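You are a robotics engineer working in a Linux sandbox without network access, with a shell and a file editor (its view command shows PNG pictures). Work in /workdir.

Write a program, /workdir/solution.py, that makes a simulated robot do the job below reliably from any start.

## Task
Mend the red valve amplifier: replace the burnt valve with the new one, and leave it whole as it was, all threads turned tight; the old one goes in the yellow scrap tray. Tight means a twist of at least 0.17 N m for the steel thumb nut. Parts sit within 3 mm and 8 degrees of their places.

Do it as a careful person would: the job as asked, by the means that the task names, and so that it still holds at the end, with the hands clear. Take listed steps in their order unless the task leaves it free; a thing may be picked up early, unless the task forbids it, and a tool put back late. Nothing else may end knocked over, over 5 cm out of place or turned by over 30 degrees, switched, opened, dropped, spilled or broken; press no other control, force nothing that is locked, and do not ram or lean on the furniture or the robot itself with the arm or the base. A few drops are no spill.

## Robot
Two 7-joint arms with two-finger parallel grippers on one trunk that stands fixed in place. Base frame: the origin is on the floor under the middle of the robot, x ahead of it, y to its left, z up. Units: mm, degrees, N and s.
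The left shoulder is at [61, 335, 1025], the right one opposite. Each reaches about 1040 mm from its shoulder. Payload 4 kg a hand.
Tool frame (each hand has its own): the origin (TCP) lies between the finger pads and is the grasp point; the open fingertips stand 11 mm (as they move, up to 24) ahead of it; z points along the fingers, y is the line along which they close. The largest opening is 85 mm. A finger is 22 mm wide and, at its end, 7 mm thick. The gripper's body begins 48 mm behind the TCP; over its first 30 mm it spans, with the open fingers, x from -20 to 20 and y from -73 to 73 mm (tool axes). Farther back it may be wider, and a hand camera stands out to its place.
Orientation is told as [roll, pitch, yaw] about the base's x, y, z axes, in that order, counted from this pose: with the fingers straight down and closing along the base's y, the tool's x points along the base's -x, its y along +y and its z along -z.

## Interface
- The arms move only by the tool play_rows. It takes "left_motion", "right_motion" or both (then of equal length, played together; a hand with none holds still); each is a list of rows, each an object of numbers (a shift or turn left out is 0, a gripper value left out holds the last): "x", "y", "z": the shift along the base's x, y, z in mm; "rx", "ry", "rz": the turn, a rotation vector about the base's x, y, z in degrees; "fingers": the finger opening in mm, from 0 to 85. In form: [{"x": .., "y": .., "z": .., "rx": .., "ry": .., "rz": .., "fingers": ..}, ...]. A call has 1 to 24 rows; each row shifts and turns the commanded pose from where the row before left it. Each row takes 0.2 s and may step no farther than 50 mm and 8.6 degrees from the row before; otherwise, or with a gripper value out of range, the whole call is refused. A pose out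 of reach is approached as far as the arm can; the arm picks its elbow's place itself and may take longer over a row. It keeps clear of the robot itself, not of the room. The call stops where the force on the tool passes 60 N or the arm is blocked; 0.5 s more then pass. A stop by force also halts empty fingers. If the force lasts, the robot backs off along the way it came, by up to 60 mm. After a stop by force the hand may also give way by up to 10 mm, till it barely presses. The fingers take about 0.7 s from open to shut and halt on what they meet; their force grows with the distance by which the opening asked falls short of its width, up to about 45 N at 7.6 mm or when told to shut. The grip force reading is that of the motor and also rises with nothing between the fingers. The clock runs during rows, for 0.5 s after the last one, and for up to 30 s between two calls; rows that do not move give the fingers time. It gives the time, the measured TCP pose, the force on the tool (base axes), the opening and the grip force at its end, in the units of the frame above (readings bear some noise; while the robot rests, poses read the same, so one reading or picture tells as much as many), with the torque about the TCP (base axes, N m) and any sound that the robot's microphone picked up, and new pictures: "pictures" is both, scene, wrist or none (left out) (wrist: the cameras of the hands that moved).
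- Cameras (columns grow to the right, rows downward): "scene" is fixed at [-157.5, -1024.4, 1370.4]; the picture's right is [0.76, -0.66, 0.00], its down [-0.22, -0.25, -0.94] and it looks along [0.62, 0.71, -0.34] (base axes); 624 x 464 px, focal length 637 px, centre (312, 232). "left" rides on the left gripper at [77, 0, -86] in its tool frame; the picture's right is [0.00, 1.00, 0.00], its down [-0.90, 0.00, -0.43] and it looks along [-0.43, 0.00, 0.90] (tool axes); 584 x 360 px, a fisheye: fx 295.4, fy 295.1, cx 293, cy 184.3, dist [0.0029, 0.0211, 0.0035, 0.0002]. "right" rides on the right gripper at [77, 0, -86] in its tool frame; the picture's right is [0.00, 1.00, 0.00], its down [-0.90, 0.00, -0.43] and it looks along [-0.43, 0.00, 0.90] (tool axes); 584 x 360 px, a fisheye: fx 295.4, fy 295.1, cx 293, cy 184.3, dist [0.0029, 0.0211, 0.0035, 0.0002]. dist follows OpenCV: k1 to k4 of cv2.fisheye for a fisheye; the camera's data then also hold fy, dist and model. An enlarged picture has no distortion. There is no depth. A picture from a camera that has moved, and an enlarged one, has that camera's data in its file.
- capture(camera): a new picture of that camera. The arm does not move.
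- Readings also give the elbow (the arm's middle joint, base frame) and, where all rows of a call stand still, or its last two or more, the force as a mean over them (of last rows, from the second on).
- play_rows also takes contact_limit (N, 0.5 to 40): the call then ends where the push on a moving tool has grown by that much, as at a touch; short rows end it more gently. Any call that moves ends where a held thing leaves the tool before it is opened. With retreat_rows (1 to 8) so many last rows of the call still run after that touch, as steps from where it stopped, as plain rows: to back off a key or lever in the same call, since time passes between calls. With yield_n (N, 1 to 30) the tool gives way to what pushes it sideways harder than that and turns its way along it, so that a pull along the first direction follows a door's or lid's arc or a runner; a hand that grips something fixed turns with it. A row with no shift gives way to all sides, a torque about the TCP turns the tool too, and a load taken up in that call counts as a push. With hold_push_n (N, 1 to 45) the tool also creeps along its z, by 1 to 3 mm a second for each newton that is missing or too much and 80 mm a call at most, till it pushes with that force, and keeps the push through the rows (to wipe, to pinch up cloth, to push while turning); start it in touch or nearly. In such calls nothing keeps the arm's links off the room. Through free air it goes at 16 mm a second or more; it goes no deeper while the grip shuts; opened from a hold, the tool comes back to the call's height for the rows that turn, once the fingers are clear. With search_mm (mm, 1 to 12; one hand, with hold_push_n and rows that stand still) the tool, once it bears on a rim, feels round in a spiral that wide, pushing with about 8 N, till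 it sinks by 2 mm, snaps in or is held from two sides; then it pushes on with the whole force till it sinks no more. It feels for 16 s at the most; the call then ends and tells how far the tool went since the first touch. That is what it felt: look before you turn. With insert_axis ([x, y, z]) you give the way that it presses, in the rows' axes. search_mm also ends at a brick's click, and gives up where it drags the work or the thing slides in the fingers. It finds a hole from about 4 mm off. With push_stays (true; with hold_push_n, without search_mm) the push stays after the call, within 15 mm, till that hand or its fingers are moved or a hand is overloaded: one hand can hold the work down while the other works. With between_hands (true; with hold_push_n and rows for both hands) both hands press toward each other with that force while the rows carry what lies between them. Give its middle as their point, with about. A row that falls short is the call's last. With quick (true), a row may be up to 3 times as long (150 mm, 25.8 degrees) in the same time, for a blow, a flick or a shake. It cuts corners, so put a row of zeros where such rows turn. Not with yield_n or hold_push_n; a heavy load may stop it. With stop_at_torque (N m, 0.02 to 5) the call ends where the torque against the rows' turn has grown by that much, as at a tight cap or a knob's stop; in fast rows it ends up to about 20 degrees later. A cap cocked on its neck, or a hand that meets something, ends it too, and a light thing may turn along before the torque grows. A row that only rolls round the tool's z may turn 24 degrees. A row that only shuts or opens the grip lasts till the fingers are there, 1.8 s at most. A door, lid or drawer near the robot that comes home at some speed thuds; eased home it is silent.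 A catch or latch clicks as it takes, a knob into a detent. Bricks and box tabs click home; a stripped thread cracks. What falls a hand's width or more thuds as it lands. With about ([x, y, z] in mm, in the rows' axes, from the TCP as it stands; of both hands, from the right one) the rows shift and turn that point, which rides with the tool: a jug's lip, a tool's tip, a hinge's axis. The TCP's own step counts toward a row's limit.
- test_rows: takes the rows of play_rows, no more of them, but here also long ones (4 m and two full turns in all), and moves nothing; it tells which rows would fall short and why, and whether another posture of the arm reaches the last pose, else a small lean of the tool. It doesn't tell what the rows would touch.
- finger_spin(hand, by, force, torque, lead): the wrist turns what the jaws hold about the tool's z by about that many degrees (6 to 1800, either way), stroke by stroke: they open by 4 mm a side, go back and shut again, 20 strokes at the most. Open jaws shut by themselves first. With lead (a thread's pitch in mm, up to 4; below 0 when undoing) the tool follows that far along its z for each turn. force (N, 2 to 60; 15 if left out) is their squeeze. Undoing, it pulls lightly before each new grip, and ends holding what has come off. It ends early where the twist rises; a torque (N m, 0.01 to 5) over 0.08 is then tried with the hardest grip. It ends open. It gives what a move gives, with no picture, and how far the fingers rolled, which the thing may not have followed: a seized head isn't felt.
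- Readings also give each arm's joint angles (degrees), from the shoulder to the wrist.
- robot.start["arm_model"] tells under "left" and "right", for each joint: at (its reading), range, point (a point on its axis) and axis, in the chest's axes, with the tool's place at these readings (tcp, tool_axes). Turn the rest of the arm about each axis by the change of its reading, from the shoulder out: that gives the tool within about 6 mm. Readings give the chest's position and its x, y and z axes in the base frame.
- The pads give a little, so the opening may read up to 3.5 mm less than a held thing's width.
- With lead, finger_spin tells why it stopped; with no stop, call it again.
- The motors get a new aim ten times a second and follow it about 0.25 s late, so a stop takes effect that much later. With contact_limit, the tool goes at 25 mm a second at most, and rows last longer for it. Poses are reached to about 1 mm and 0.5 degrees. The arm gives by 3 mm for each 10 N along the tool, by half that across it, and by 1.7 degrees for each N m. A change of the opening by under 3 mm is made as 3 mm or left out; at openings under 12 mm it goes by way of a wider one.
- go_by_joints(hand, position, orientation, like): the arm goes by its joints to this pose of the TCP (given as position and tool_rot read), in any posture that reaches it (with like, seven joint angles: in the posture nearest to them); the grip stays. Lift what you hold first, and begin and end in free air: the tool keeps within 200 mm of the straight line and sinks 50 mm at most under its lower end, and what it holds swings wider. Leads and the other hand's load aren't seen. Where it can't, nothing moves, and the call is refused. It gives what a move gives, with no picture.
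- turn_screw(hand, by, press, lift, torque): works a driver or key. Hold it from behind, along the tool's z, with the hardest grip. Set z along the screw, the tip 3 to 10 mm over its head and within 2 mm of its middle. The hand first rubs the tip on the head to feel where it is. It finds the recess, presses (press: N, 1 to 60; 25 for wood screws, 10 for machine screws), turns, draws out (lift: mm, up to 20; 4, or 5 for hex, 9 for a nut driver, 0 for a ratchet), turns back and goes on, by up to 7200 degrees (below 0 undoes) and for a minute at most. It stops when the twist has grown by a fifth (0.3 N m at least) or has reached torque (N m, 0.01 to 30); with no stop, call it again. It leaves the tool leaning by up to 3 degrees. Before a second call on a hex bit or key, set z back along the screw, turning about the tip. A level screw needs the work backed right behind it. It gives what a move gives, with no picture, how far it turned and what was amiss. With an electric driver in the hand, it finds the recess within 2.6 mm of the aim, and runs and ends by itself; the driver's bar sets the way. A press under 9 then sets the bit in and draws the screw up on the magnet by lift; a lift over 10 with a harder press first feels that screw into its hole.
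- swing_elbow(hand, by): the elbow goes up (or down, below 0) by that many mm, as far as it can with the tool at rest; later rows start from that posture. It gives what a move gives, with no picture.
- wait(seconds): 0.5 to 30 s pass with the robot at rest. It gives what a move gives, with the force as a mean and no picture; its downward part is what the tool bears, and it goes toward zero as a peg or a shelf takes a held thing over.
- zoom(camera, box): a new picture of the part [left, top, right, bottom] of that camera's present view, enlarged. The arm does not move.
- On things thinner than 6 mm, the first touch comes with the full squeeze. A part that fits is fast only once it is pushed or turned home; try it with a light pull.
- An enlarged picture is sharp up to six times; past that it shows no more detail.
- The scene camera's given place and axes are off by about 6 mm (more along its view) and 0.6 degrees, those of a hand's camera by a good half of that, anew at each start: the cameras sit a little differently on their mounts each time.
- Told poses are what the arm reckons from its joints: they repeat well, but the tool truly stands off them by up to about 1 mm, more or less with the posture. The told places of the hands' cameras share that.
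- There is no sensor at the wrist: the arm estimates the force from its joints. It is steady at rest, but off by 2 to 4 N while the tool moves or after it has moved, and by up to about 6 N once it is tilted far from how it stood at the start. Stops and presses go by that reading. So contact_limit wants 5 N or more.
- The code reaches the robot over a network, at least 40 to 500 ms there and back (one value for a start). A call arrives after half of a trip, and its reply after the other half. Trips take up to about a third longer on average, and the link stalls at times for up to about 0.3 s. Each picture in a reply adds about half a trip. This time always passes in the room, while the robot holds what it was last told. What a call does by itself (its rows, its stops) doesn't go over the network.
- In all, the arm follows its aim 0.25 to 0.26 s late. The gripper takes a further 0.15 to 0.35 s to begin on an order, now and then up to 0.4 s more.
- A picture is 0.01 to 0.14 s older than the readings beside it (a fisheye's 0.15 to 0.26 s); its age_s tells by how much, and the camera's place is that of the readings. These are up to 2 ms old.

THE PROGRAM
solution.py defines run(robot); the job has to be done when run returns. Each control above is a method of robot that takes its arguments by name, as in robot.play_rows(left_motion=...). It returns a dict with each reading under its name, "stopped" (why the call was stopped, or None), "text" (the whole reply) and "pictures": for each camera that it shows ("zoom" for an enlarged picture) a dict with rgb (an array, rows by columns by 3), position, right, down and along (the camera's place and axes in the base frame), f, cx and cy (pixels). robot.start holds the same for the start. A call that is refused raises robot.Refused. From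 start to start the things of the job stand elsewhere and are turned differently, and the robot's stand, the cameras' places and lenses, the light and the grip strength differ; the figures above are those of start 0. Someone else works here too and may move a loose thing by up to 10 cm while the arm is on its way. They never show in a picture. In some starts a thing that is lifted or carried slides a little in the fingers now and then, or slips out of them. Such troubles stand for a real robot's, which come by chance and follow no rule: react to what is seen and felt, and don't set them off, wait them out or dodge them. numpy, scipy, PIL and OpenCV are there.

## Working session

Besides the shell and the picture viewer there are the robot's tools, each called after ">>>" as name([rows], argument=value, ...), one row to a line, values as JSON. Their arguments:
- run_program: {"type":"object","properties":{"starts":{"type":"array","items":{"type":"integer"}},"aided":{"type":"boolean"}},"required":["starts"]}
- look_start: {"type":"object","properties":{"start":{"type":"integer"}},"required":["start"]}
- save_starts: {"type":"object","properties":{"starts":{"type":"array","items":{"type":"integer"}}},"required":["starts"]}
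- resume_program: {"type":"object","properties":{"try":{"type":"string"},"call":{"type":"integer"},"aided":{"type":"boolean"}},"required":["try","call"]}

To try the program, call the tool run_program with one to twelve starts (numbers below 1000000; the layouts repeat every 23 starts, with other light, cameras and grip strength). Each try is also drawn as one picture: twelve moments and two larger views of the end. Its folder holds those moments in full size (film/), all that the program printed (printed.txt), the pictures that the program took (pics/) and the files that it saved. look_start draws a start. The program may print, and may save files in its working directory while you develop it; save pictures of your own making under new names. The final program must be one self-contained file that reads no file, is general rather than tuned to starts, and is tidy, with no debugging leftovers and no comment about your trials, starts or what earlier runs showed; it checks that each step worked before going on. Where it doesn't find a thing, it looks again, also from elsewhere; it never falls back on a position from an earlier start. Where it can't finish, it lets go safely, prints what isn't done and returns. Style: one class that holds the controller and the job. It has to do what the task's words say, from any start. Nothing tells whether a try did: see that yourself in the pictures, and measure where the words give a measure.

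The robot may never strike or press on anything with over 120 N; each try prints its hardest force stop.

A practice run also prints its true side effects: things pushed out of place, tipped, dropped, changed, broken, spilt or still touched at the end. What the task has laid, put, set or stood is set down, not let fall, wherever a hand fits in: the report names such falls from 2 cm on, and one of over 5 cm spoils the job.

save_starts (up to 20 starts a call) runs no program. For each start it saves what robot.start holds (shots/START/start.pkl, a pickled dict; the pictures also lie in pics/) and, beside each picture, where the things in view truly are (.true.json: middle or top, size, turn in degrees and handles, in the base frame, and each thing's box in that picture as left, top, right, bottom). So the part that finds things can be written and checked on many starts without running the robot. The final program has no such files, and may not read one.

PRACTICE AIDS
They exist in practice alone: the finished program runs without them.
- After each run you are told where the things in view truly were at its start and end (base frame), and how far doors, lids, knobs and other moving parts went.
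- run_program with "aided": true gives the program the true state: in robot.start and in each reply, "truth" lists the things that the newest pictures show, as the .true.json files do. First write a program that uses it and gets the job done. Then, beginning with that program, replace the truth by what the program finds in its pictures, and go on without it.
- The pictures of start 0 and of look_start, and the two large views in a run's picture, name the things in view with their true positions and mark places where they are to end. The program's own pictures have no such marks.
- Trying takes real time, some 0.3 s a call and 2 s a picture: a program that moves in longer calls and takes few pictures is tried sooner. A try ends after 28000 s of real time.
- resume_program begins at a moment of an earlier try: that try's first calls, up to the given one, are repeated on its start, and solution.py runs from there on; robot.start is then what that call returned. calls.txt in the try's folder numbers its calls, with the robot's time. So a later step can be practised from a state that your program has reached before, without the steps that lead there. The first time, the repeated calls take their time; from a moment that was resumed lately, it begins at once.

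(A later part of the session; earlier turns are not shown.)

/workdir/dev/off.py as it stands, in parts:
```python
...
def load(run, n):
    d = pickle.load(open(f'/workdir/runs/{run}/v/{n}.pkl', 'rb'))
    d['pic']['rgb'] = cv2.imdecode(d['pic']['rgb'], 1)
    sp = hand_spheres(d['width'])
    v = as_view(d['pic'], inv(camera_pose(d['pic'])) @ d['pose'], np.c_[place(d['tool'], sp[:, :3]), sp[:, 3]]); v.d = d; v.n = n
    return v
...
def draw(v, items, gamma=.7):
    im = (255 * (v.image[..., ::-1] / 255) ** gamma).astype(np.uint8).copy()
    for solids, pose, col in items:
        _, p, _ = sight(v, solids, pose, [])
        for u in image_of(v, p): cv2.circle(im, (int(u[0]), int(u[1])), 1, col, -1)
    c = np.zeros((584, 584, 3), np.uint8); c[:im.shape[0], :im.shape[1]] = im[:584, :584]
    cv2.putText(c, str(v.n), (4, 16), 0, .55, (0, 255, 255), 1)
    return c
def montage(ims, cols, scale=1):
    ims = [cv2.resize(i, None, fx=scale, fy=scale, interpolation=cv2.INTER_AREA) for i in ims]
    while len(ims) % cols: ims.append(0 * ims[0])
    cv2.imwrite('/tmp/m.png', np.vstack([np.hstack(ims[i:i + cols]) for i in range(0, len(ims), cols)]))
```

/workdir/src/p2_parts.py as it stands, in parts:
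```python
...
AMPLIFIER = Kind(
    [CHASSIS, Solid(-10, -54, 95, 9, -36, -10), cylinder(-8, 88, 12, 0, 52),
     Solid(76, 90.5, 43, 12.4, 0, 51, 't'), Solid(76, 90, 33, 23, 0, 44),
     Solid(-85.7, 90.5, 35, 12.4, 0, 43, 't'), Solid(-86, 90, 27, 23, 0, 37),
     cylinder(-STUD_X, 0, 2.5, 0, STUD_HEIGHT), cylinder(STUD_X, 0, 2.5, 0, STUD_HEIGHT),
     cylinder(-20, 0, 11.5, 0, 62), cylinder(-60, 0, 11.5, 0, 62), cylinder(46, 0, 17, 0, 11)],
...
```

```bash
cd /workdir && grep -h -i -E "search|spiral|felt round|sank|since the first" runs/0{0,1}*/log.txt runs/0{0,1}*/printed.txt 2>/dev/null | cut -c1-330 | sort | uniq -c | sort -rn | head -20; echo; for k in 14 16; do sed -n '/== fit_nut .*right/,/tighten/p' runs/022_start$k/log.txt | cut -c1-200; done
```

```text
      1 the right tool went since the first touch: [-1.7, -1.0, -6.5]
      1 stopped in row 4 (right hand): it sank and bears again, or is held from two sides; the commanded pose is now the measured one ([616.0, -149.0, 812.0], -53.0, 0)
      1 play stopped in row 4 (right hand): it sank and bears again, or i {'the right tool went since the first touch': [-1.7, -1.0, -6.5]} e[0. 0. 0.] right t 395.5 [616.4, -149.5, 833.6] [-0.3, 0.2, -91.7] F [0.7, 1.7, 0.9] T [-0.17, 0.0, -0.09] w 24.8 44.2 j7 34.5
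      1     stop play_rows stopped in row 6 (right hand): it sank and bears again, or is held from two sides; the commanded pose is now t [605.2 -65.6 853.8]

== fit_nut ['right thumb nut'] t 727.0 cpu 14 wall 1167
  spot amplifier r25 right views [65, 66] True [0.82] at [636.8 -20.5 798.6] err [-1.2  0.5 -0.4] yaw -81.9/-82.0 tilt 0.0/0 cpu 0.1
    jump [ -55.    8.  -26.  111.  145.  -45. -136.] [-86.  18. -68. 110. -12.  39.  24.]
  spot right thumb nut r25 right views [67, 68] True [0.92] at [ 581.6 -393.8  756.7] err [-0.4  0.2 -1.3] yaw -60.6/8.0 tilt 0.1/0 cpu 0.1
  grasp right thumb nut right lean 0 camera below h 10 tool lean 0 cpu 0.0
  grasp right thumb nut right lean 0 camera below h 10 tool lean 0 cpu 0.0
  check right thumb nut view 69 [0.14] at [ 581.6 -393.8  756.7] err [72.6 48.2 -1.3] yaw -60.6/9.0 tilt 0.1/0
!! the right thumb nut seems to have been moved
  spot amplifier r25 right views [70, 71] True [0.81] at [636.8 -20.6 798.7] err [-1.2  0.4 -0.3] yaw -81.9/-82.0 tilt 0.0/0 cpu 0.2
  spot right thumb nut r25 right views [72, 73] False [0.02, 0.06, 0.02, 0.04, 0.02, 0.03, 0.05, 0.17, 0.06, 0.05, 0.02, 0.02, 0.04, 0.02, 0.03, 0.06, 0.02, 0.04, 0.02, 0.02, 0.02] at [ 581.6 -393.8  
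  spot right thumb nut r130 right views [74, 75] True [0.04, 0.84, 0.05, 0.19, 0.2, 0.08, 0.36, 0.3, 0.28, 0.25, 0.0, 0.38, 0.44, 0.39, 0.45, 0.42, 0.37, 0.07, 0.08, 0.14, 0.09] at [ 509.  -441.   757
  spot right thumb nut r25 right views [76, 77] True [0.9] at [ 509.  -441.4  757.5] err [ 0.   0.6 -0.5] yaw -0.9/9.0 tilt 0.0/0 cpu 0.1
  grasp right thumb nut right lean 0 camera below h 10 tool lean 0 cpu 0.0
  grasp right thumb nut right lean 0 camera below h 10 tool lean 0 cpu 0.0
  check right thumb nut view 78 [0.79] at [ 509.  -441.4  757.5] err [ 0.   0.6 -0.5] yaw -0.9/9.0 tilt 0.0/0
  lift right thumb nut right strokes 33 width 22.8 force 32.4 joints [ -22.   42.  -12.  102.   13.   37. -103.] t 811.0
  check amplifier view 79 [0.73] at [636.8 -20.6 798.7] err [-1.2  0.4 -0.3] yaw -81.9/-82.0 tilt 0.0/0
  inspect right thumb nut view 80 [0.87] change [-0.2  0.   1.1 -0.   1.2 -0. ] 
     was at [ 626.1 -149.5  860.9] err [ 0.1 -0.5 -0.1] yaw -81.8/-150.0 tilt 0.2/0 
     now at [ 626.1 -149.9  859.8] err [ 0.1 -0.9 -1.2] yaw -81.8/-150.0 tilt 1.3/0
    stop in row 7 (right hand): touch [ 625.6 -148.1  835.6] [-0.3, -2.0, 0.4] 831.1
    stop in row 4 (right hand): touch [ 625.6 -148.1  835.6] [-0.1, -2.0, 0.1] 832.4
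  lowered right thumb nut 4.5 [ 625.9 -149.4  803.7] joints [ -5.  62. -57.  68.  52.  75.  49.] t 832.4
    stop in row 4 (right hand): it sank and bears again, or is held from two sides [ 625.1 -141.5  829.7] [0.3, 1.4, 0.9] 850.5
  felt [-0.5  6.6 -5.9 -0.1 -0.3 -0.1] F [0.3, 1.4, 0.9] dt 18
!! the right thumb nut missed its stud
  spot amplifier r25 right views [81, 82] True [0.81] at [636.8 -20.5 799. ] err [-1.2  0.5 -0. ] yaw -81.9/-82.0 tilt 0.0/0 cpu 0.1
  check amplifier view 83 [0.71] at [636.8 -20.5 799. ] err [-1.2  0.5 -0. ] yaw -81.9/-82.0 tilt 0.0/0
  inspect right thumb nut view 84 [0.9] change [-0.6  0.   0.3 -0.  -0.2 -0. ] 
     was at [ 625.9 -149.3  862. ] err [-0.1 -0.3 -1. ] yaw -81.8/-150.0 tilt 0.3/1 
     now at [ 626.  -149.9  861.7] err [-0.  -0.9 -1.3] yaw -81.8/-150.0 tilt 0.4/1
    stop in row 7 (right hand): touch [ 626.5 -148.3  835.8] [0.9, -0.5, 0.0] 869.0
    stop in row 4 (right hand): touch [ 626.5 -148.4  835.8] [1.0, -0.1, -0.5] 870.3
  lowered right thumb nut 4.2 [ 625.9 -149.3  804. ] joints [ -6.  62. -57.  69.  52.  74.  49.] t 870.3
    stop in row 4 (right hand): it sank and bears again, or is held from two sides [ 626.7 -150.4  829.7] [0.8, -0.5, 0.8] 875.5
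  felt [ 0.2 -2.  -6.1  0.5  0.4 -0.1] F [0.8, -0.5, 0.8] dt 5
  tighten 24:0.01 21:0.01 18:0.04 15:-0.10 12:-0.11 9:-0.07 6:0.05 5:-0.09 4:0.08 3:-0.11 2:-0.05 1:0.21 0:0.06 -1:0.11 -2:0.10 -3:-0.07 -4:0.05 -5:0.12 -6:0.12 -7:-0.01 -8:0.07 -9:0.02 -10:0.21 -11:0
== fit_nut ['right thumb nut'] t 1028.8 cpu 20 wall 1539
  spot amplifier r25 right views [88, 89] True [0.7] at [ 696.8 -110.2  798.7] err [-1.2  0.8 -0.3] yaw -103.7/-103.0 tilt 0.0/0 cpu 0.1
  spot right thumb nut r25 right views [90, 91] True [0.89] at [ 674.6 -521.8  758.2] err [-1.4  0.2  0.2] yaw -60.5/-151.0 tilt 0.1/0 cpu 0.1
  grasp right thumb nut right lean 0 camera below h 10 tool lean 0 cpu 0.0
  grasp right thumb nut right lean 0 camera below h 10 tool lean 0 cpu 0.0
  check right thumb nut view 92 [0.76] at [ 674.6 -521.8  758.2] err [-1.4  0.2  0.2] yaw -60.5/-151.0 tilt 0.1/0
  lift right thumb nut right strokes 36 width 24.8 force 43.7 joints [-34.  68. -46.  57.  45.  70. 114.] t 1059.0
  check amplifier view 93 [0.59] at [ 696.8 -110.2  798.7] err [-1.2  0.8 -0.3] yaw -103.7/-103.0 tilt 0.0/0
  inspect right thumb nut view 94 [0.93] change [-1.2  0.   0.3  0.   0.8 -0. ] 
     was at [ 638.5 -225.5  860.9] err [ 0.5  0.5 -0.1] yaw -103.8/166.0 tilt 0.4/0 
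     now at [ 638.2 -226.8  860.6] err [ 0.2 -0.8 -0.4] yaw -103.8/166.0 tilt 0.4/0
    stop in row 6 (right hand): touch [ 639.7 -223.6  835.8] [-0.7, 1.7, 1.8] 1072.1
    stop in row 3 (right hand): touch [ 639.7 -223.6  835.8] [-0.3, 1.4, 1.8] 1073.3
  lowered right thumb nut 6.4 [ 638.9 -225.7  803.7] joints [ -8.  55. -40.  70.  35.  67.  44.] t 1073.3
  felt [ 2.3  5.3 -0.1  0.1 -0.   0. ] F [-2.9, 2.2, 7.0] dt 17
!! the right thumb nut missed its stud
  spot amplifier r25 right views [95, 96] True [0.69] at [ 696.7 -110.3  799.2] err [-1.3  0.7  0.2] yaw -103.7/-103.0 tilt 0.0/0 cpu 0.1
  check amplifier view 97 [0.62] at [ 696.7 -110.3  799.2] err [-1.3  0.7  0.2] yaw -103.7/-103.0 tilt 0.0/0
  inspect right thumb nut view 98 [0.92] change [ 0.2  0.   0.2 -0.  -0.2 -0. ] 
     was at [ 638.4 -225.1  862.2] err [-0.6 -0.1  0.2] yaw -103.8/166.0 tilt 0.3/1 
     now at [ 638.4 -224.9  862. ] err [-0.6  0.1  0. ] yaw -103.8/166.0 tilt 0.4/1
    stop in row 9 (right hand): touch [ 640.5 -225.5  829.4] [2.2, -1.6, 1.2] 1110.4
    stop in row 4 (right hand): touch [ 640.5 -225.5  829.4] [2.0, -2.0, 1.4] 1112.0
  lowered right thumb nut -0.7 [ 638.7 -225.8  804.2] joints [ -8.  55. -39.  71.  36.  65.  43.] t 1112.0
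  tighten 27:0.03 24:0.01 21:0.04 18:0.00 15:-0.01 12:-0.01 9:0.01 6:0.02 5:0.01 4:-0.02 3:0.38 2:0.16 1:0.14 0:0.21 -1:0.18 -2:0.14 -3:0.19 -4:0.08 -5:0.14 -6:0.28 -7:0.21 z 830.1
```

```bash
cd /workdir && sed -n '/== fit_valve/,/== fit_guard/p' runs/022_start12/log.txt | grep -vE "spot|was at|now at" | cut -c1-170 | head -30;  for k in 16 17; do echo "--- $k"; sed -n '/== park/,/== scrap/p;/== fit_guard/,/== fit_nut/p' runs/022_start$k/log.txt | grep -vE "was at|now at" | cut -c1-190; done
```

```text
== fit_valve [] t 789.8 cpu 13 wall 1181
  grasp new valve right lean 75 camera top h 45 tool lean 15 cpu 0.0
  grasp new valve right lean 75 camera top h 45 tool lean 15 cpu 0.0
  check new valve view 53 [0.84] at [ 614.8 -228.7  764.5] err [ 3.8  1.3 -1.5] yaw 46.3/141.0 tilt 90.0/91
  lift new valve right strokes 0 width 29.2 force 37.7 joints [ -5.  72. -57.  58.  57.  89.   3.] t 831.0
  check amplifier view 54 [0.69] at [655.9  -3.4 797.3] err [ 1.9  3.6 -1.7] yaw -85.9/-86.0 tilt 0.0/0
  inspect new valve view 55 [0.86] change [-0.1  0.1  1.5 -0.   0.5 -0. ] 
    stop in row 5 (right hand): touch [631.2 -68.1 861.7] [-3.9, 2.7, 1.7] 849.2
    stop in row 4 (right hand): touch [631.3 -68.1 861.7] [-3.6, 3.0, 1.6] 850.9
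  lowered new valve 15.9 [630.2 -51.4 795.8] joints [ -31.  106. -101.   70.   39.   60.   76.] t 850.9
    stop in row 4 (right hand): it sank and bears again, or is held from two sides [629.6 -69.2 856.1] [-4.6, 1.6, 0.3] 857.4
  felt [-1.7 -1.1 -5.6  0.5 -0.6  1.7] F [-4.6, 1.6, 0.3] dt 6
!! the new valve did not go home
  check amplifier view 58 [0.68] at [655.8  -3.7 797.2] err [ 1.8  3.3 -1.8] yaw -85.9/-86.0 tilt 0.0/0
  inspect new valve view 59 [0.89] change [-0.3  0.1  0.4 -0.  -0.4 -0. ] 
    stop in row 6 (right hand): touch [631.1 -69.3 862. ] [-3.2, 1.5, -0.5] 883.0
    stop in row 3 (right hand): touch [631.4 -69.3 861.9] [-5.4, 1.4, 2.2] 884.6
  lowered new valve 15.9 [630.2 -51.6 795.7] joints [-32. 103. -95.  70.  32.  58.  80.] t 884.6
    stop in row 4 (right hand): it sank and bears again, or is held from two sides [630.1 -69.2 855.7] [-3.6, 3.7, 2.6] 895.2
  felt [-1.3  0.1 -6.2  1.3  0.4  0.9] F [-3.6, 3.7, 2.6] dt 11
!! the new valve did not go home
  check amplifier view 62 [0.69] at [656.1  -4.3 797. ] err [ 2.1  2.7 -2. ] yaw -86.0/-86.0 tilt 0.0/0
  inspect new valve view 63 [0.89] change [-1.   0.1 -1.1 -0.  -1.4 -0. ] 
    stop in row 6 (right hand): touch [631.4 -69.8 861.8] [-3.8, 2.4, 2.1] 927.0
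    stop in row 3 (right hand): touch [631.2 -69.8 861.9] [-6.0, 1.9, 1.4] 928.6
  lowered new valve 15.8 [630.4 -52.3 795.5] joints [-32. 102. -91.  70.  25.  56.  85.] t 928.6
  felt [-1.2  1.4 -6.9  1.4 -0.2  1.8] F [-8.2, 2.4, 8.9] dt 18
!! the new valve did not go home
  inspect new valve view 64 [0.87] change [-0.  -0.1 -1.5  0.  -2.2  0. ] 
    stop in row 9 (right hand): touch [ 519.3 -306.4  781.4] [-2.4, -1.9, 0.5] 966.6
--- 16
== park ['guard'] t 535.0 cpu 12 wall 827
  spot amplifier r25 right views [34, 35] True [0.76] at [ 696.1 -110.3  799.1] err [-1.9  0.7  0.1] yaw -102.9/-103.0 tilt 0.0/0 cpu 0.1
  grasp guard right lean 15 camera top h 62 tool lean 15 cpu 0.1
  check amplifier view 36 [0.79] at [ 696.1 -110.3  799.1] err [-1.9  0.7  0.1] yaw -102.9/-103.0 tilt 0.0/0
  lift guard right strokes 0 width 56.0 force 43.1 joints [ -8.  61. -57.  63.  39.  66.  39.] t 564.8
  inspect guard view 37 [0.57] change [-3.4  0.   0.5 -0.   0.1  0. ] 
    stop in row 7 (right hand): touch [ 678.4 -661.3  833.3] [-1.2, 0.7, 1.2] 584.4
    stop in row 4 (right hand): touch [ 678.3 -661.7  833.3] [-1.6, 0.4, 1.6] 585.7
  lowered guard 3.7 [ 676.4 -662.2  750.2] joints [-50.  68. -51.  47.  36.  69.  47.] t 585.7
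  release guard [ 676.4 -662.8  803.9] F [-1.6, 0.4, 1.6]
== scrap_valve [] t 588.9 cpu 13 wall 894
== fit_guard [] t 736.5 cpu 15 wall 1091
  spot amplifier r25 right views [56, 57] True [0.8] at [ 696.1 -111.5  798.6] err [-1.9 -0.5 -0.4] yaw -102.9/-103.0 tilt 0.0/0 cpu 0.2
  spot guard r25 right views [58, 59] True [0.56, 0.71, 0.1] at [ 677.  -661.1  794. ] err [-2.  -0.1  0. ] yaw 29.9/-150.0 tilt 0.0/0 cpu 0.3
  no grasp guard
  grasp guard right lean 15 camera below h 62 tool lean 15 cpu 0.0
  check guard view 60 [0.81] at [ 677.  -661.1  794. ] err [-2.  -0.1  0. ] yaw 29.9/-150.0 tilt 0.0/0
  lift guard right strokes 0 width 56.0 force 43.7 joints [ -28.   61.   17.   50.  -31.   67. -103.] t 770.8
  inspect guard view 61 [0.89] change [-3.1  0.   0.7  0.1 -0.2  0.1] 
    stop in row 10 (right hand): touch [ 674.3 -664.6  828.3] [-0.3, 1.6, 0.2] 788.7
    stop in row 4 (right hand): touch [ 674.7 -664.8  828.2] [1.0, 2.0, 0.8] 790.2
  lowered guard -0.2 [ 676.4 -662.2  750.2] joints [ -29.   61.   17.   50.  -31.   67. -102.] t 790.2
  release guard [ 677.9 -662.8  800. ] F [1.0, 2.0, 0.8]
  spot guard r25 right views [62, 63] True [0.71] at [ 674.5 -663.   793.8] err [-2.5 -0.  -0.2] yaw 30.3/-150.0 tilt 0.3/0 cpu 0.1
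  no grasp guard
  grasp guard right lean 15 camera below h 62 tool lean 15 cpu 0.0
  check guard view 64 [0.86] at [ 674.5 -663.   793.8] err [-2.5 -0.  -0.2] yaw 30.3/-150.0 tilt 0.3/0
  lift guard right strokes 0 width 56.0 force 43.4 joints [ -28.   61.   18.   50.  -32.   67. -101.] t 818.7
  inspect guard view 65 [0.54] change [ 0.3  0.1 -0.2  0.1 -0.2  0.2] 
    stop in row 8 (right hand): touch [ 676.4 -662.8  827.3] [-1.1, 0.9, 0.0] 836.3
    stop in row 5 (right hand): touch [ 676.1 -662.8  827.3] [-0.1, 0.5, -0.9] 837.8
  lowered guard -0.3 [ 676.4 -662.2  750.2] joints [ -28.   61.   18.   50.  -32.   67. -102.] t 837.8
  release guard [ 676.8 -662.3  799.9] F [-0.1, 0.5, -0.9]
  spot guard r25 right views [66, 67] True [0.67] at [ 676.9 -661.5  793.4] err [-2.1  0.5 -0.6] yaw 30.2/-150.0 tilt 0.4/0 cpu 0.1
  no grasp guard
  grasp guard right lean 15 camera below h 62 tool lean 15 cpu 0.0
  check guard view 68 [0.94] at [ 676.9 -661.5  793.4] err [-2.1  0.5 -0.6] yaw 30.2/-150.0 tilt 0.4/0
  lift guard right strokes 0 width 56.0 force 43.1 joints [ -28.   61.   19.   50.  -33.   67. -101.] t 866.4
  inspect guard view 69 [0.53] change [-0.5  0.1 -0.3  0.   0.1  0.1] 
    stop in row 9 (right hand): touch [ 675.9 -663.3  827.7] [-0.4, 0.7, 0.4] 882.4
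    stop in row 4 (right hand): touch [ 676.2 -663.4  827.7] [-0.1, 0.2, 0.0] 883.8
  lowered guard -0.5 [ 676.4 -662.2  750.2] joints [ -28.   60.   18.   51.  -33.   67. -102.] t 883.8
  release guard [ 677.3 -662.7  799.7] F [-0.1, 0.2, 0.0]
  no grasp guard
!! there is no way to take the guard
  spot amplifier r25 right views [70, 71] True [0.75] at [ 696.  -111.1  798.4] err [-2.  -0.1 -0.6] yaw -102.9/-103.0 tilt 0.0/0 cpu 0.2
  spot guard r25 right views [72, 73] True [0.67] at [ 676.8 -662.1  793.3] err [-2.2 -0.1 -0.7] yaw 30.1/-150.0 tilt 0.4/0 cpu 0.1
  no grasp guard
  grasp guard right lean 15 camera below h 62 tool lean 15 cpu 0.0
  check guard view 74 [0.88] at [ 676.8 -662.1  793.3] err [-2.2 -0.1 -0.7] yaw 30.1/-150.0 tilt 0.4/0
    stop in row 5 (right hand): touch [ 675.3 -663.3  856.8] [-1.1, 1.2, 3.1] 920.8
    stop in row 3 (right hand): touch [ 675.3 -663.2  857. ] [-1.3, 2.0, 3.6] 922.0
!! the fingers met something on their way down to the guard
  spot amplifier r25 right views [75, 76] True [0.74] at [ 695.8 -111.   798.2] err [-2.2 -0.  -0.8] yaw -102.9/-103.0 tilt 0.0/0 cpu 0.2
  spot guard r25 right views [77, 78] False [0.07, 0.35, 0.05, 0.05, 0.04, 0.05] at [ 676.8 -662.1  793.3] err [61.8  6.9 -0.7] yaw 30.1/-150.0 tilt 0.4/0 cpu 0.3
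  spot guard r130 right views [79, 80] True [0.08, 0.8, 0.08, 0.08, 0.09, 0.24] at [ 614.5 -667.2  794. ] err [-0.5  1.8  0. ] yaw 30.0/-150.0 tilt 0.0/0 cpu 0.4
  spot guard r25 right views [81, 82] True [0.7] at [ 613.4 -668.   793.8] err [-1.6  1.  -0.2] yaw 29.9/-150.0 tilt 0.0/0 cpu 0.1
  grasp guard right lean 0 camera below h 62 tool lean 0 cpu 0.0
  grasp guard right lean 0 camera below h 62 tool lean 0 cpu 0.0
  check guard view 83 [0.78] at [ 613.4 -668.   793.8] err [-1.6  1.  -0.2] yaw 29.9/-150.0 tilt 0.0/0
  lift guard right strokes 0 width 56.0 force 43.2 joints [ -31.   57.    2.   54.   -2.   69. -117.] t 974.9
  check amplifier view 84 [0.41] at [ 695.8 -111.   798.2] err [-2.2 -0.  -0.8] yaw -102.9/-103.0 tilt 0.0/0
  inspect guard view 85 [0.75] change [-1.2  0.  -0.4 -0.  -0.6  0. ] 
    stop in row 11 (right hand): touch [ 668.3 -103.7  878.7] [1.0, 1.4, -1.5] 998.3
    stop in row 4 (right hand): touch [ 667.9 -103.5  878.6] [0.2, 1.6, -2.6] 999.7
  lowered guard 5.2 [ 667.5 -104.6  795.2] joints [  7.  60. -41.  49.  36.  80.  40.] t 999.7
  felt [ 1.2  2.  -1.   0.9  0.4  0.1] F [-1.5, -2.2, 7.1] dt 17
  release guard [ 669.1 -101.4  849.4] F [-1.5, -2.2, 7.1]
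  spot guard r25 right views [86, 87] True [0.64, 0.84, 0.67, 0.29] at [ 667.4 -103.6  837.7] err [-0.6 -0.6 -2.3] yaw -103.0/77.0 tilt 0.3/0 cpu 0.2
== fit_nut ['right thumb nut'] t 1028.8 cpu 20 wall 1539
--- 17
== park ['guard'] t 496.6 cpu 11 wall 799
  spot amplifier r25 right views [34, 35] True [0.78] at [ 648.4 -111.7  798.4] err [-1.6  1.3 -0.6] yaw -79.4/-79.0 tilt 0.0/0 cpu 0.2
  grasp guard right lean 15 camera top h 62 tool lean 15 cpu 0.2
  check amplifier view 36 [0.83] at [ 648.4 -111.7  798.4] err [-1.6  1.3 -0.6] yaw -79.4/-79.0 tilt 0.0/0
  lift guard right strokes 0 width 56.0 force 39.6 joints [-15.  70. -80.  68.  56.  79.  51.] t 524.2
  inspect guard view 37 [0.94] change [-3.5  0.   1.4 -0.1  0.4 -0.2] 
    stop in row 9 (right hand): touch [ 700.8 -591.7  827.3] [1.4, 1.7, -0.4] 541.4
    stop in row 4 (right hand): touch [ 700.9 -591.7  827.3] [0.7, 1.3, 0.5] 542.9
  lowered guard -2.4 [ 699.2 -592.2  749.6] joints [-47.  76. -74.  47.  58.  78.  49.] t 542.9
  release guard [ 699.4 -593.1  797.2] F [0.7, 1.3, 0.5]
== scrap_valve [] t 546.1 cpu 12 wall 858
== fit_guard [] t 724.5 cpu 15 wall 1100
  spot amplifier r25 right views [60, 61] True [0.75] at [ 649.4 -112.7  797.9] err [-0.6  0.3 -1.1] yaw -79.4/-79.0 tilt 0.0/0 cpu 0.2
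  spot guard r25 right views [62, 63] True [0.77] at [ 700.1 -592.   791. ] err [-0.9  0.  -3. ] yaw -135.1/-135.0 tilt 0.4/0 cpu 0.1
  grasp guard right lean 15 camera top h 62 tool lean 15 cpu 0.0
  grasp guard right lean 15 camera top h 62 tool lean 15 cpu 0.0
  check guard view 64 [0.84] at [ 700.1 -592.   791. ] err [-0.9  0.  -3. ] yaw -135.1/-135.0 tilt 0.4/0
!! the fingers missed the guard
  spot amplifier r25 right views [65, 66] True [0.73] at [ 649.5 -112.6  797.7] err [-0.5  0.4 -1.3] yaw -79.4/-79.0 tilt 0.0/0 cpu 0.2
  spot guard r25 right views [67, 68] False [0.01, 0.08, 0.23] at [ 700.1 -592.   791. ] err [ 31.1 -85.   -3. ] yaw -135.1/-133.0 tilt 0.4/0 cpu 0.2
  spot guard r130 right views [69, 70] True [0.05, 0.74, 0.11, 0.28, 0.14, 0.07] at [ 668.2 -506.8  793.5] err [-0.8  0.2 -0.5] yaw 46.8/-133.0 tilt 0.0/0 cpu 0.4
  spot guard r25 right views [71, 72] True [0.77] at [ 669.1 -504.9  793.2] err [ 0.1  2.1 -0.8] yaw 46.8/-133.0 tilt 0.0/0 cpu 0.1
  grasp guard right lean 0 camera below h 62 tool lean 0 cpu 0.0
  grasp guard right lean 0 camera below h 62 tool lean 0 cpu 0.0
  check guard view 73 [0.84] at [ 669.1 -504.9  793.2] err [ 0.1  2.1 -0.8] yaw 46.8/-133.0 tilt 0.0/0
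  lift guard right strokes 0 width 56.0 force 40.3 joints [-36.  68. -59.  57.  54.  79.  36.] t 806.1
  check amplifier view 74 [0.59] at [ 649.5 -112.6  797.7] err [-0.5  0.4 -1.3] yaw -79.4/-79.0 tilt 0.0/0
  inspect guard view 75 [0.63] change [-1.5  0.   0.9 -0.  -1.3 -0.1] 
    stop in row 13 (right hand): touch [ 621.  -119.3  873.7] [1.7, -1.5, -0.5] 826.2
    stop in row 4 (right hand): touch [ 620.7 -119.1  873.7] [2.3, -1.6, -2.4] 827.7
  lowered guard -0.3 [ 621.  -118.   794.7] joints [   5.   53.  -36.   65.   30.   72. -119.] t 827.7
  release guard [ 620.7 -118.9  844.4] F [2.3, -1.6, -2.4]
  spot guard r25 right views [76, 77] True [0.78, 0.75, 0.74, 0.5] at [ 620.6 -115.9  838.4] err [-0.4  1.1 -1.6] yaw -79.7/101.0 tilt 0.1/0 cpu 0.2
== fit_nut ['right thumb nut'] t 840.9 cpu 18 wall 1258
```

```bash
cd /workdir && head -12 runs/022_start18/log.txt | cut -c1-200; echo; head -40 runs/022_start10/log.txt | cut -c1-160; tail -5 runs/022_start18/calls.txt | cut -c1-600
```

```text
== survey [] t 0.0 cpu 0 wall 0
    jump [ -18.    8.   21.   95.   -3.   77. -140.] [-53.  21. -49.  98.  23.  50. -19.]
!! it found no way there; nothing moved
    jump [-54.  18. -51.  88.  18.  62. -14.] [-53.  21. -49.  98.  24.  50. -19.]
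!! it found no way there; nothing moved
    jump [-55.  18. -51.  88.  18.  62. -14.] [-53.  21. -50.  98.  23.  50. -19.]
!! it found no way there; nothing moved
    jump [-55.  18. -51.  88.  18.  62. -14.] [-53.  21. -50.  98.  24.  50. -19.]
    jump [-54.  20. -50.  95.  22.  53. -17.] [  -5.   15.  -70.  116.   47.   88. -107.]
  spot amplifier r130 right views [0, 1] True [0.77, 0.16, 0.16, 0.18, 0.12] at [ 479.6 -395.   799.9] err [-1.4  1.   0.9] yaw -144.8/-145.0 tilt 0.0/0 cpu 4.4
!! it found no way there; nothing moved
    jump [-45.  23.  19.  81. -34. 100. 100.] [-53.  21. -49.  97.  24.  50. -19.]

== survey [] t 0.0 cpu 0 wall 0
    jump [  20.   18.   56.   79.  -15.   91. -145.] [-52.  21. -49.  97.  24.  51. -20.]
  spot amplifier r130 right views [0, 1] True [0.17, 0.75, 0.24, 0.15, 0.19] at [ 548.9 -390.3  800.2] err [-1.1  1.7  1.2] yaw -142.8/-143.0 tilt 0.0/0 cpu 3.6
    jump [-87. -42. -80. 106. -18.  58. -15.] [-10.  18. -60. 106.  51.  80. -88.]
  spot amplifier r25 right views [2, 3] True [0.74] at [ 549.3 -390.1  800.7] err [-0.7  1.9  1.7] yaw -142.8/-143.0 tilt 0.0/0 cpu 0.2
  calibrate right [ 1.7 -0.8  3.1 -0.   0.  -0.1] at [ 532.6 -368.7  840.8] err [0.6 0.3 0.8] yaw -142.9/-143.0 tilt 0.0/0
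!! it found no way there; nothing moved
    jump [ 21. -73.  37. 111.  41.  92.   8.] [-52.  22. -49.  97.  24.  51. -20.]
  spot amplifier r25 right views [8, 9] True [0.77] at [ 549.7 -391.6  798.9] err [-0.3  0.4 -0.1] yaw -142.7/-143.0 tilt 0.0/0 cpu 0.3
  calibrate right [ 1.1 -1.4  3.6 -0.1  0.2 -0.2] at [ 532.4 -368.6  839.7] err [ 0.4  0.4 -0.3] yaw -142.6/-143.0 tilt 0.0/0
!! it found no way there; nothing moved
    jump [ 18. -70.  40. 112.  40.  89.  11.] [-53.  21. -50.  97.  24.  50. -20.]
!! it found no way there; nothing moved
    jump [-54.  18. -51.  88.  19.  62. -15.] [-52.  21. -49.  97.  24.  50. -20.]
  spot amplifier r25 right views [14, 15] True [0.77] at [ 549.9 -391.9  798.2] err [-0.1  0.1 -0.8] yaw -142.5/-143.0 tilt 0.0/0 cpu 0.2
  calibrate right [ 1.7 -1.5  4.1 -0.   0.1 -0.2] at [ 532.5 -369.   839.4] err [ 0.5 -0.  -0.6] yaw -142.6/-143.0 tilt 0.0/0
!! it found no way there; nothing moved
    jump [ 19. -72.  39. 111.  41.  90.  10.] [-52.  21. -49.  97.  24.  51. -19.]
  spot amplifier r25 right views [20, 21] True [0.8] at [ 550.6 -391.9  797.7] err [ 0.6  0.1 -1.3] yaw -142.6/-143.0 tilt 0.0/0 cpu 0.3
    jump [-78. -35. -72. 117.  -5.  54.  25.] [-45.  13. -88. 118.  48.  79. -42.]
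  calibrate right [ 2.6 -1.7  4.8  0.  -0.1 -0.2] at [ 532.8 -369.2  839.1] err [ 0.8 -0.2 -0.9] yaw -142.6/-143.0 tilt 0.0/0
    jump [-134.  -18. -150.   98.   24.   44.  -62.] [ -6.  23. -46.  98.  56.  61. -90.]
  spot scrap tray r130 right views [29, 30] True [0.77, 0.43, 0.21, 0.22, 0.2] at [ 899.7 -425.5  765.5] err [-0.3  1.5  0.5] yaw 33.9/-146.0 tilt 0.0/0 cpu 0.5
  spot scrap tray r25 right views [31, 32] True [0.77] at [ 900.4 -426.9  765.7] err [0.4 0.1 0.7] yaw 33.9/-146.0 tilt 0.0/0 cpu 0.2
!! it found no way there; nothing moved
    jump [  8. -63.  52. 113.  22.  78.   9.] [-52.  21. -49.  97.  24.  51. -19.]
  spot amplifier r25 right views [34, 35] True [0.79] at [ 551.  -392.3  797.3] err [ 1.  -0.3 -1.7] yaw -142.6/-143.0 tilt 0.0/0 cpu 0.2
    jump [-87. -30. -73. 115.  -8.  54.  34.] [-59.  13. -90. 115.  45.  73. -30.]
  calibrate right [ 1.7 -2.   4.7 -0.   0.  -0.3] at [ 533.  -368.7  838.6] err [ 1.   0.3 -1.4] yaw -142.6/-143.0 tilt 0.0/0
!! it found no way there; nothing moved
    jump [ 11. -77.  39. 110.  37.  91.  18.] [-52.  21. -49.  97.  24.  51. -20.]
  spot amplifier r25 right views [40, 41] True [0.77] at [ 550.9 -391.7  797. ] err [ 0.9  0.3 -2. ] yaw -142.5/-143.0 tilt 0.0/0 cpu 0.3
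  calibrate right [ 1.4 -2.5  4.9 -0.1  0.1 -0.3] at [ 532.9 -368.5  838.7] err [ 0.9  0.5 -1.3] yaw -142.5/-143.0 tilt 0.0/0
    jump [ 45. -74.  66.  76.  42. 107.  69.] [-119.   36.  -31.   73.  -12.   93.  121.]
    jump [-101.  -64.  -66.  104.  -63.   64.    8.] [  -5.   22.  -50.  104.   64.   63. -101.]
  spot scrap tray r25 right views [49, 50] True [0.74] at [ 901.  -426.3  765.6] err [1.  0.7 0.6] yaw 34.0/-146.0 tilt 0.0/0 cpu 0.2
  spot valve holder r130 right views [51, 52] True [0.24, 0.18, 0.98, 0.31, 0.26, 0.34, 0.27] at [ 324.3 -609.   761.6] err [ 0.3  0.  -0.4] yaw 63.2/-117.0 til
  spot valve holder r25 right views [53, 54] True [0.98] at [ 324.5 -609.8  761.3] err [ 0.5 -0.8 -0.7] yaw 63.2/-117.0 tilt 0.0/0 cpu 0.1
    jump [ 21. -49.  84. 107.  10.  70.  45.] [-141.   22.  -50.  104.  -22.   75.   84.]
  spot valve holder r130 right views [55, 56] True [0.97] at [ 324.3 -609.4  761.5] err [ 0.3 -0.4 -0.5] yaw 63.2/-117.0 tilt 0.0/0 cpu 0.1
59 70.5 s test_rows
60 70.6 s test_rows
61 71.6 s play_rows
62 71.7 s test_rows
63 73.7 s play_rows
```

```bash
cd /workdir && grep -h calibrate runs/022_start{1,4,6,7,9,12,14,16,17,21}/log.txt | sed -E 's/at \[[^]]*\]//' | cut -c1-120; grep -h "spot amplifier r25" runs/022_start12/log.txt | cut -c1-150
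```

```text
  calibrate left [ 1.  -0.8  0.3  0.1  0.2 -0.2]  err [-0.4 -0.4 -1.4] yaw -89.0/-89.0 tilt 0.0/0
  calibrate right [ 3.4 -1.3 -2.6 -0.3 -0.5 -0.1]  err [ 0.2  1.3 -1.2] yaw -88.8/-89.0 tilt 0.0/0
  calibrate left [ 1.8  2.6  1.5 -0.2  0.2 -0.1]  err [-1.9 -1.3  0.4] yaw -75.2/-75.0 tilt 0.0/0
  calibrate right [-1.  -2.9 -0.5  0.3 -0.2  0. ]  err [-1.2 -0.8  0.3] yaw -75.4/-75.0 tilt 0.0/0
  calibrate left [ 1.9 -1.  -2.9 -0.1  0.2 -0.3]  err [ 1.3 -1.5 -1.7] yaw -78.8/-79.0 tilt 0.0/0
  calibrate right [ 3.1  1.1  2.7 -0.   0.2  0.2]  err [ 0.7  0.9 -1.3] yaw -78.9/-79.0 tilt 0.0/0
  calibrate left [-2.3 -0.9  2.4 -0.   0.  -0. ]  err [-1.8  1.  -0.6] yaw -74.7/-75.0 tilt 0.0/0
  calibrate right [-1.6 -3.   2.3 -0.1 -0.1  0.2]  err [-2.1  0.3 -0.4] yaw -74.1/-75.0 tilt 0.0/0
  calibrate left [-1.2  5.2  4.5 -0.  -0.  -0. ]  err [-2.7 -0.6  0.9] yaw -77.1/-77.0 tilt 0.0/0
  calibrate right [ 1.  -2.9 -2.3  0.2 -0.1  0.2]  err [-1.5  0.4  0.5] yaw -77.2/-77.0 tilt 0.0/0
  calibrate right [ 1.7 -1.7 -3.5 -0.  -0.   0.1]  err [ 3.3  2.1 -2. ] yaw -86.0/-86.0 tilt 0.0/0
  calibrate left [ 1.  -2.2  4.1 -0.2  0.2 -0. ]  err [-0.9 -0.3 -1. ] yaw -85.9/-86.0 tilt 0.0/0
  calibrate right [6.1 2.3 0.1 0.1 0.3 0.2]  err [-0.6  0.1 -0.2] yaw -81.9/-82.0 tilt 0.0/0
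  calibrate left [ 0.3  2.6  1.6 -0.1  0.1 -0.2]  err [-1.2 -0.3 -0.3] yaw -81.5/-82.0 tilt 0.0/0
  calibrate right [-5.1 -1.5  1.4  0.1 -0.1  0. ]  err [-1.6 -0.6  0.8] yaw -103.0/-103.0 tilt 0.0/0
  calibrate left [ 0.9  3.5  2.4 -0.2 -0.1 -0.4]  err [-1.7 -0.3  0.2] yaw -103.0/-103.0 tilt 0.0/0
  calibrate right [ 1.2 -0.9  0.7  0.1  0.   0.1]  err [-0.4  1.1 -0.4] yaw -79.2/-79.0 tilt 0.0/0
  calibrate left [ 0.4  0.3  1.3 -0.1 -0.  -0.1]  err [-1.2  0.4 -0.4] yaw -79.4/-79.0 tilt 0.0/0
  calibrate right [ 1.7 -0.5  3.   0.2 -0.2 -0. ]  err [-2.  -0.7  0.4] yaw -94.6/-95.0 tilt 0.0/0
  calibrate left [ 0.1  1.6 -2.8 -0.2 -0.1  0. ]  err [-1.8 -0.1 -0.1] yaw -95.1/-95.0 tilt 0.0/0
  spot amplifier r25 right views [2, 3] True [0.68] at [652.9  -2.9 796.6] err [-0.1  4.1 -2.4] yaw -85.9/-86.0 tilt 0.0/0 cpu 0.2
  spot amplifier r25 right views [26, 27] True [0.87] at [656.   -5.2 797.5] err [ 3.   1.8 -1.5] yaw -85.9/-86.0 tilt 0.0/0 cpu 0.2
  spot amplifier r25 left views [30, 31] True [0.88] at [651.7  -7.4 797.9] err [-2.3 -0.4 -1.1] yaw -85.9/-86.0 tilt 0.0/0 cpu 0.2
  spot amplifier r25 right views [34, 35] True [0.8] at [655.8  -3.  797.1] err [ 1.8  4.  -1.9] yaw -86.0/-86.0 tilt 0.0/0 cpu 0.2
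  spot amplifier r25 left views [40, 41] True [0.82] at [652.2  -6.7 797.4] err [-1.8  0.3 -1.6] yaw -85.4/-86.0 tilt 0.0/0 cpu 0.2
  spot amplifier r25 right views [49, 50] True [0.93] at [655.9  -3.4 797.3] err [ 1.9  3.6 -1.7] yaw -85.9/-86.0 tilt 0.0/0 cpu 0.1
  spot amplifier r25 right views [56, 57] True [0.93] at [655.8  -3.7 797.2] err [ 1.8  3.3 -1.8] yaw -85.9/-86.0 tilt 0.0/0 cpu 0.1
  spot amplifier r25 right views [60, 61] True [0.86] at [656.1  -4.3 797. ] err [ 2.1  2.7 -2. ] yaw -86.0/-86.0 tilt 0.0/0 cpu 0.1
  spot amplifier r25 right views [65, 66] True [0.93] at [655.9  -3.5 797. ] err [ 1.9  3.5 -2. ] yaw -85.9/-86.0 tilt 0.0/0 cpu 0.1
  spot amplifier r25 right views [72, 73] True [0.61, 0.65, 0.19, 0.11, 0.09, 0.09] at [655.8  -5.5 798.1] err [ 1.8  1.5 -0.9] yaw -86.1/-86.0 tilt 0
  spot amplifier r25 right views [81, 82] True [0.78] at [656.8  -4.8 797.4] err [ 2.8  2.2 -1.6] yaw -85.9/-86.0 tilt 0.0/0 cpu 0.1
  spot amplifier r25 left views [89, 90] True [0.79] at [652.   -7.5 797.3] err [-2.  -0.5 -1.7] yaw -86.2/-86.0 tilt 0.0/0 cpu 0.2
  spot amplifier r25 left views [96, 97] True [0.82] at [651.5  -7.5 797.9] err [-1.5 -0.5 -1.1] yaw -86.0/-86.0 tilt 0.0/0 cpu 0.2
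```

```bash
cd /workdir && cat > /tmp/t.py <<'E'
exec(open('/workdir/dev/off.py').read())
ims=[]
for run,n in (('022_start12',49),('022_start12',50),('022_start12',54),('022_start9',49),('022_start9',50),('022_start6',49)):
    v=load(run,n); T=v.d['things']
    A=T['amplifier'][0]
    ims.append(draw(v,[(AMPLIFIER.solids,A,(0,255,0))],.6))
montage(ims,3,1)
E
python /tmp/t.py
```

```text
(no output)
```

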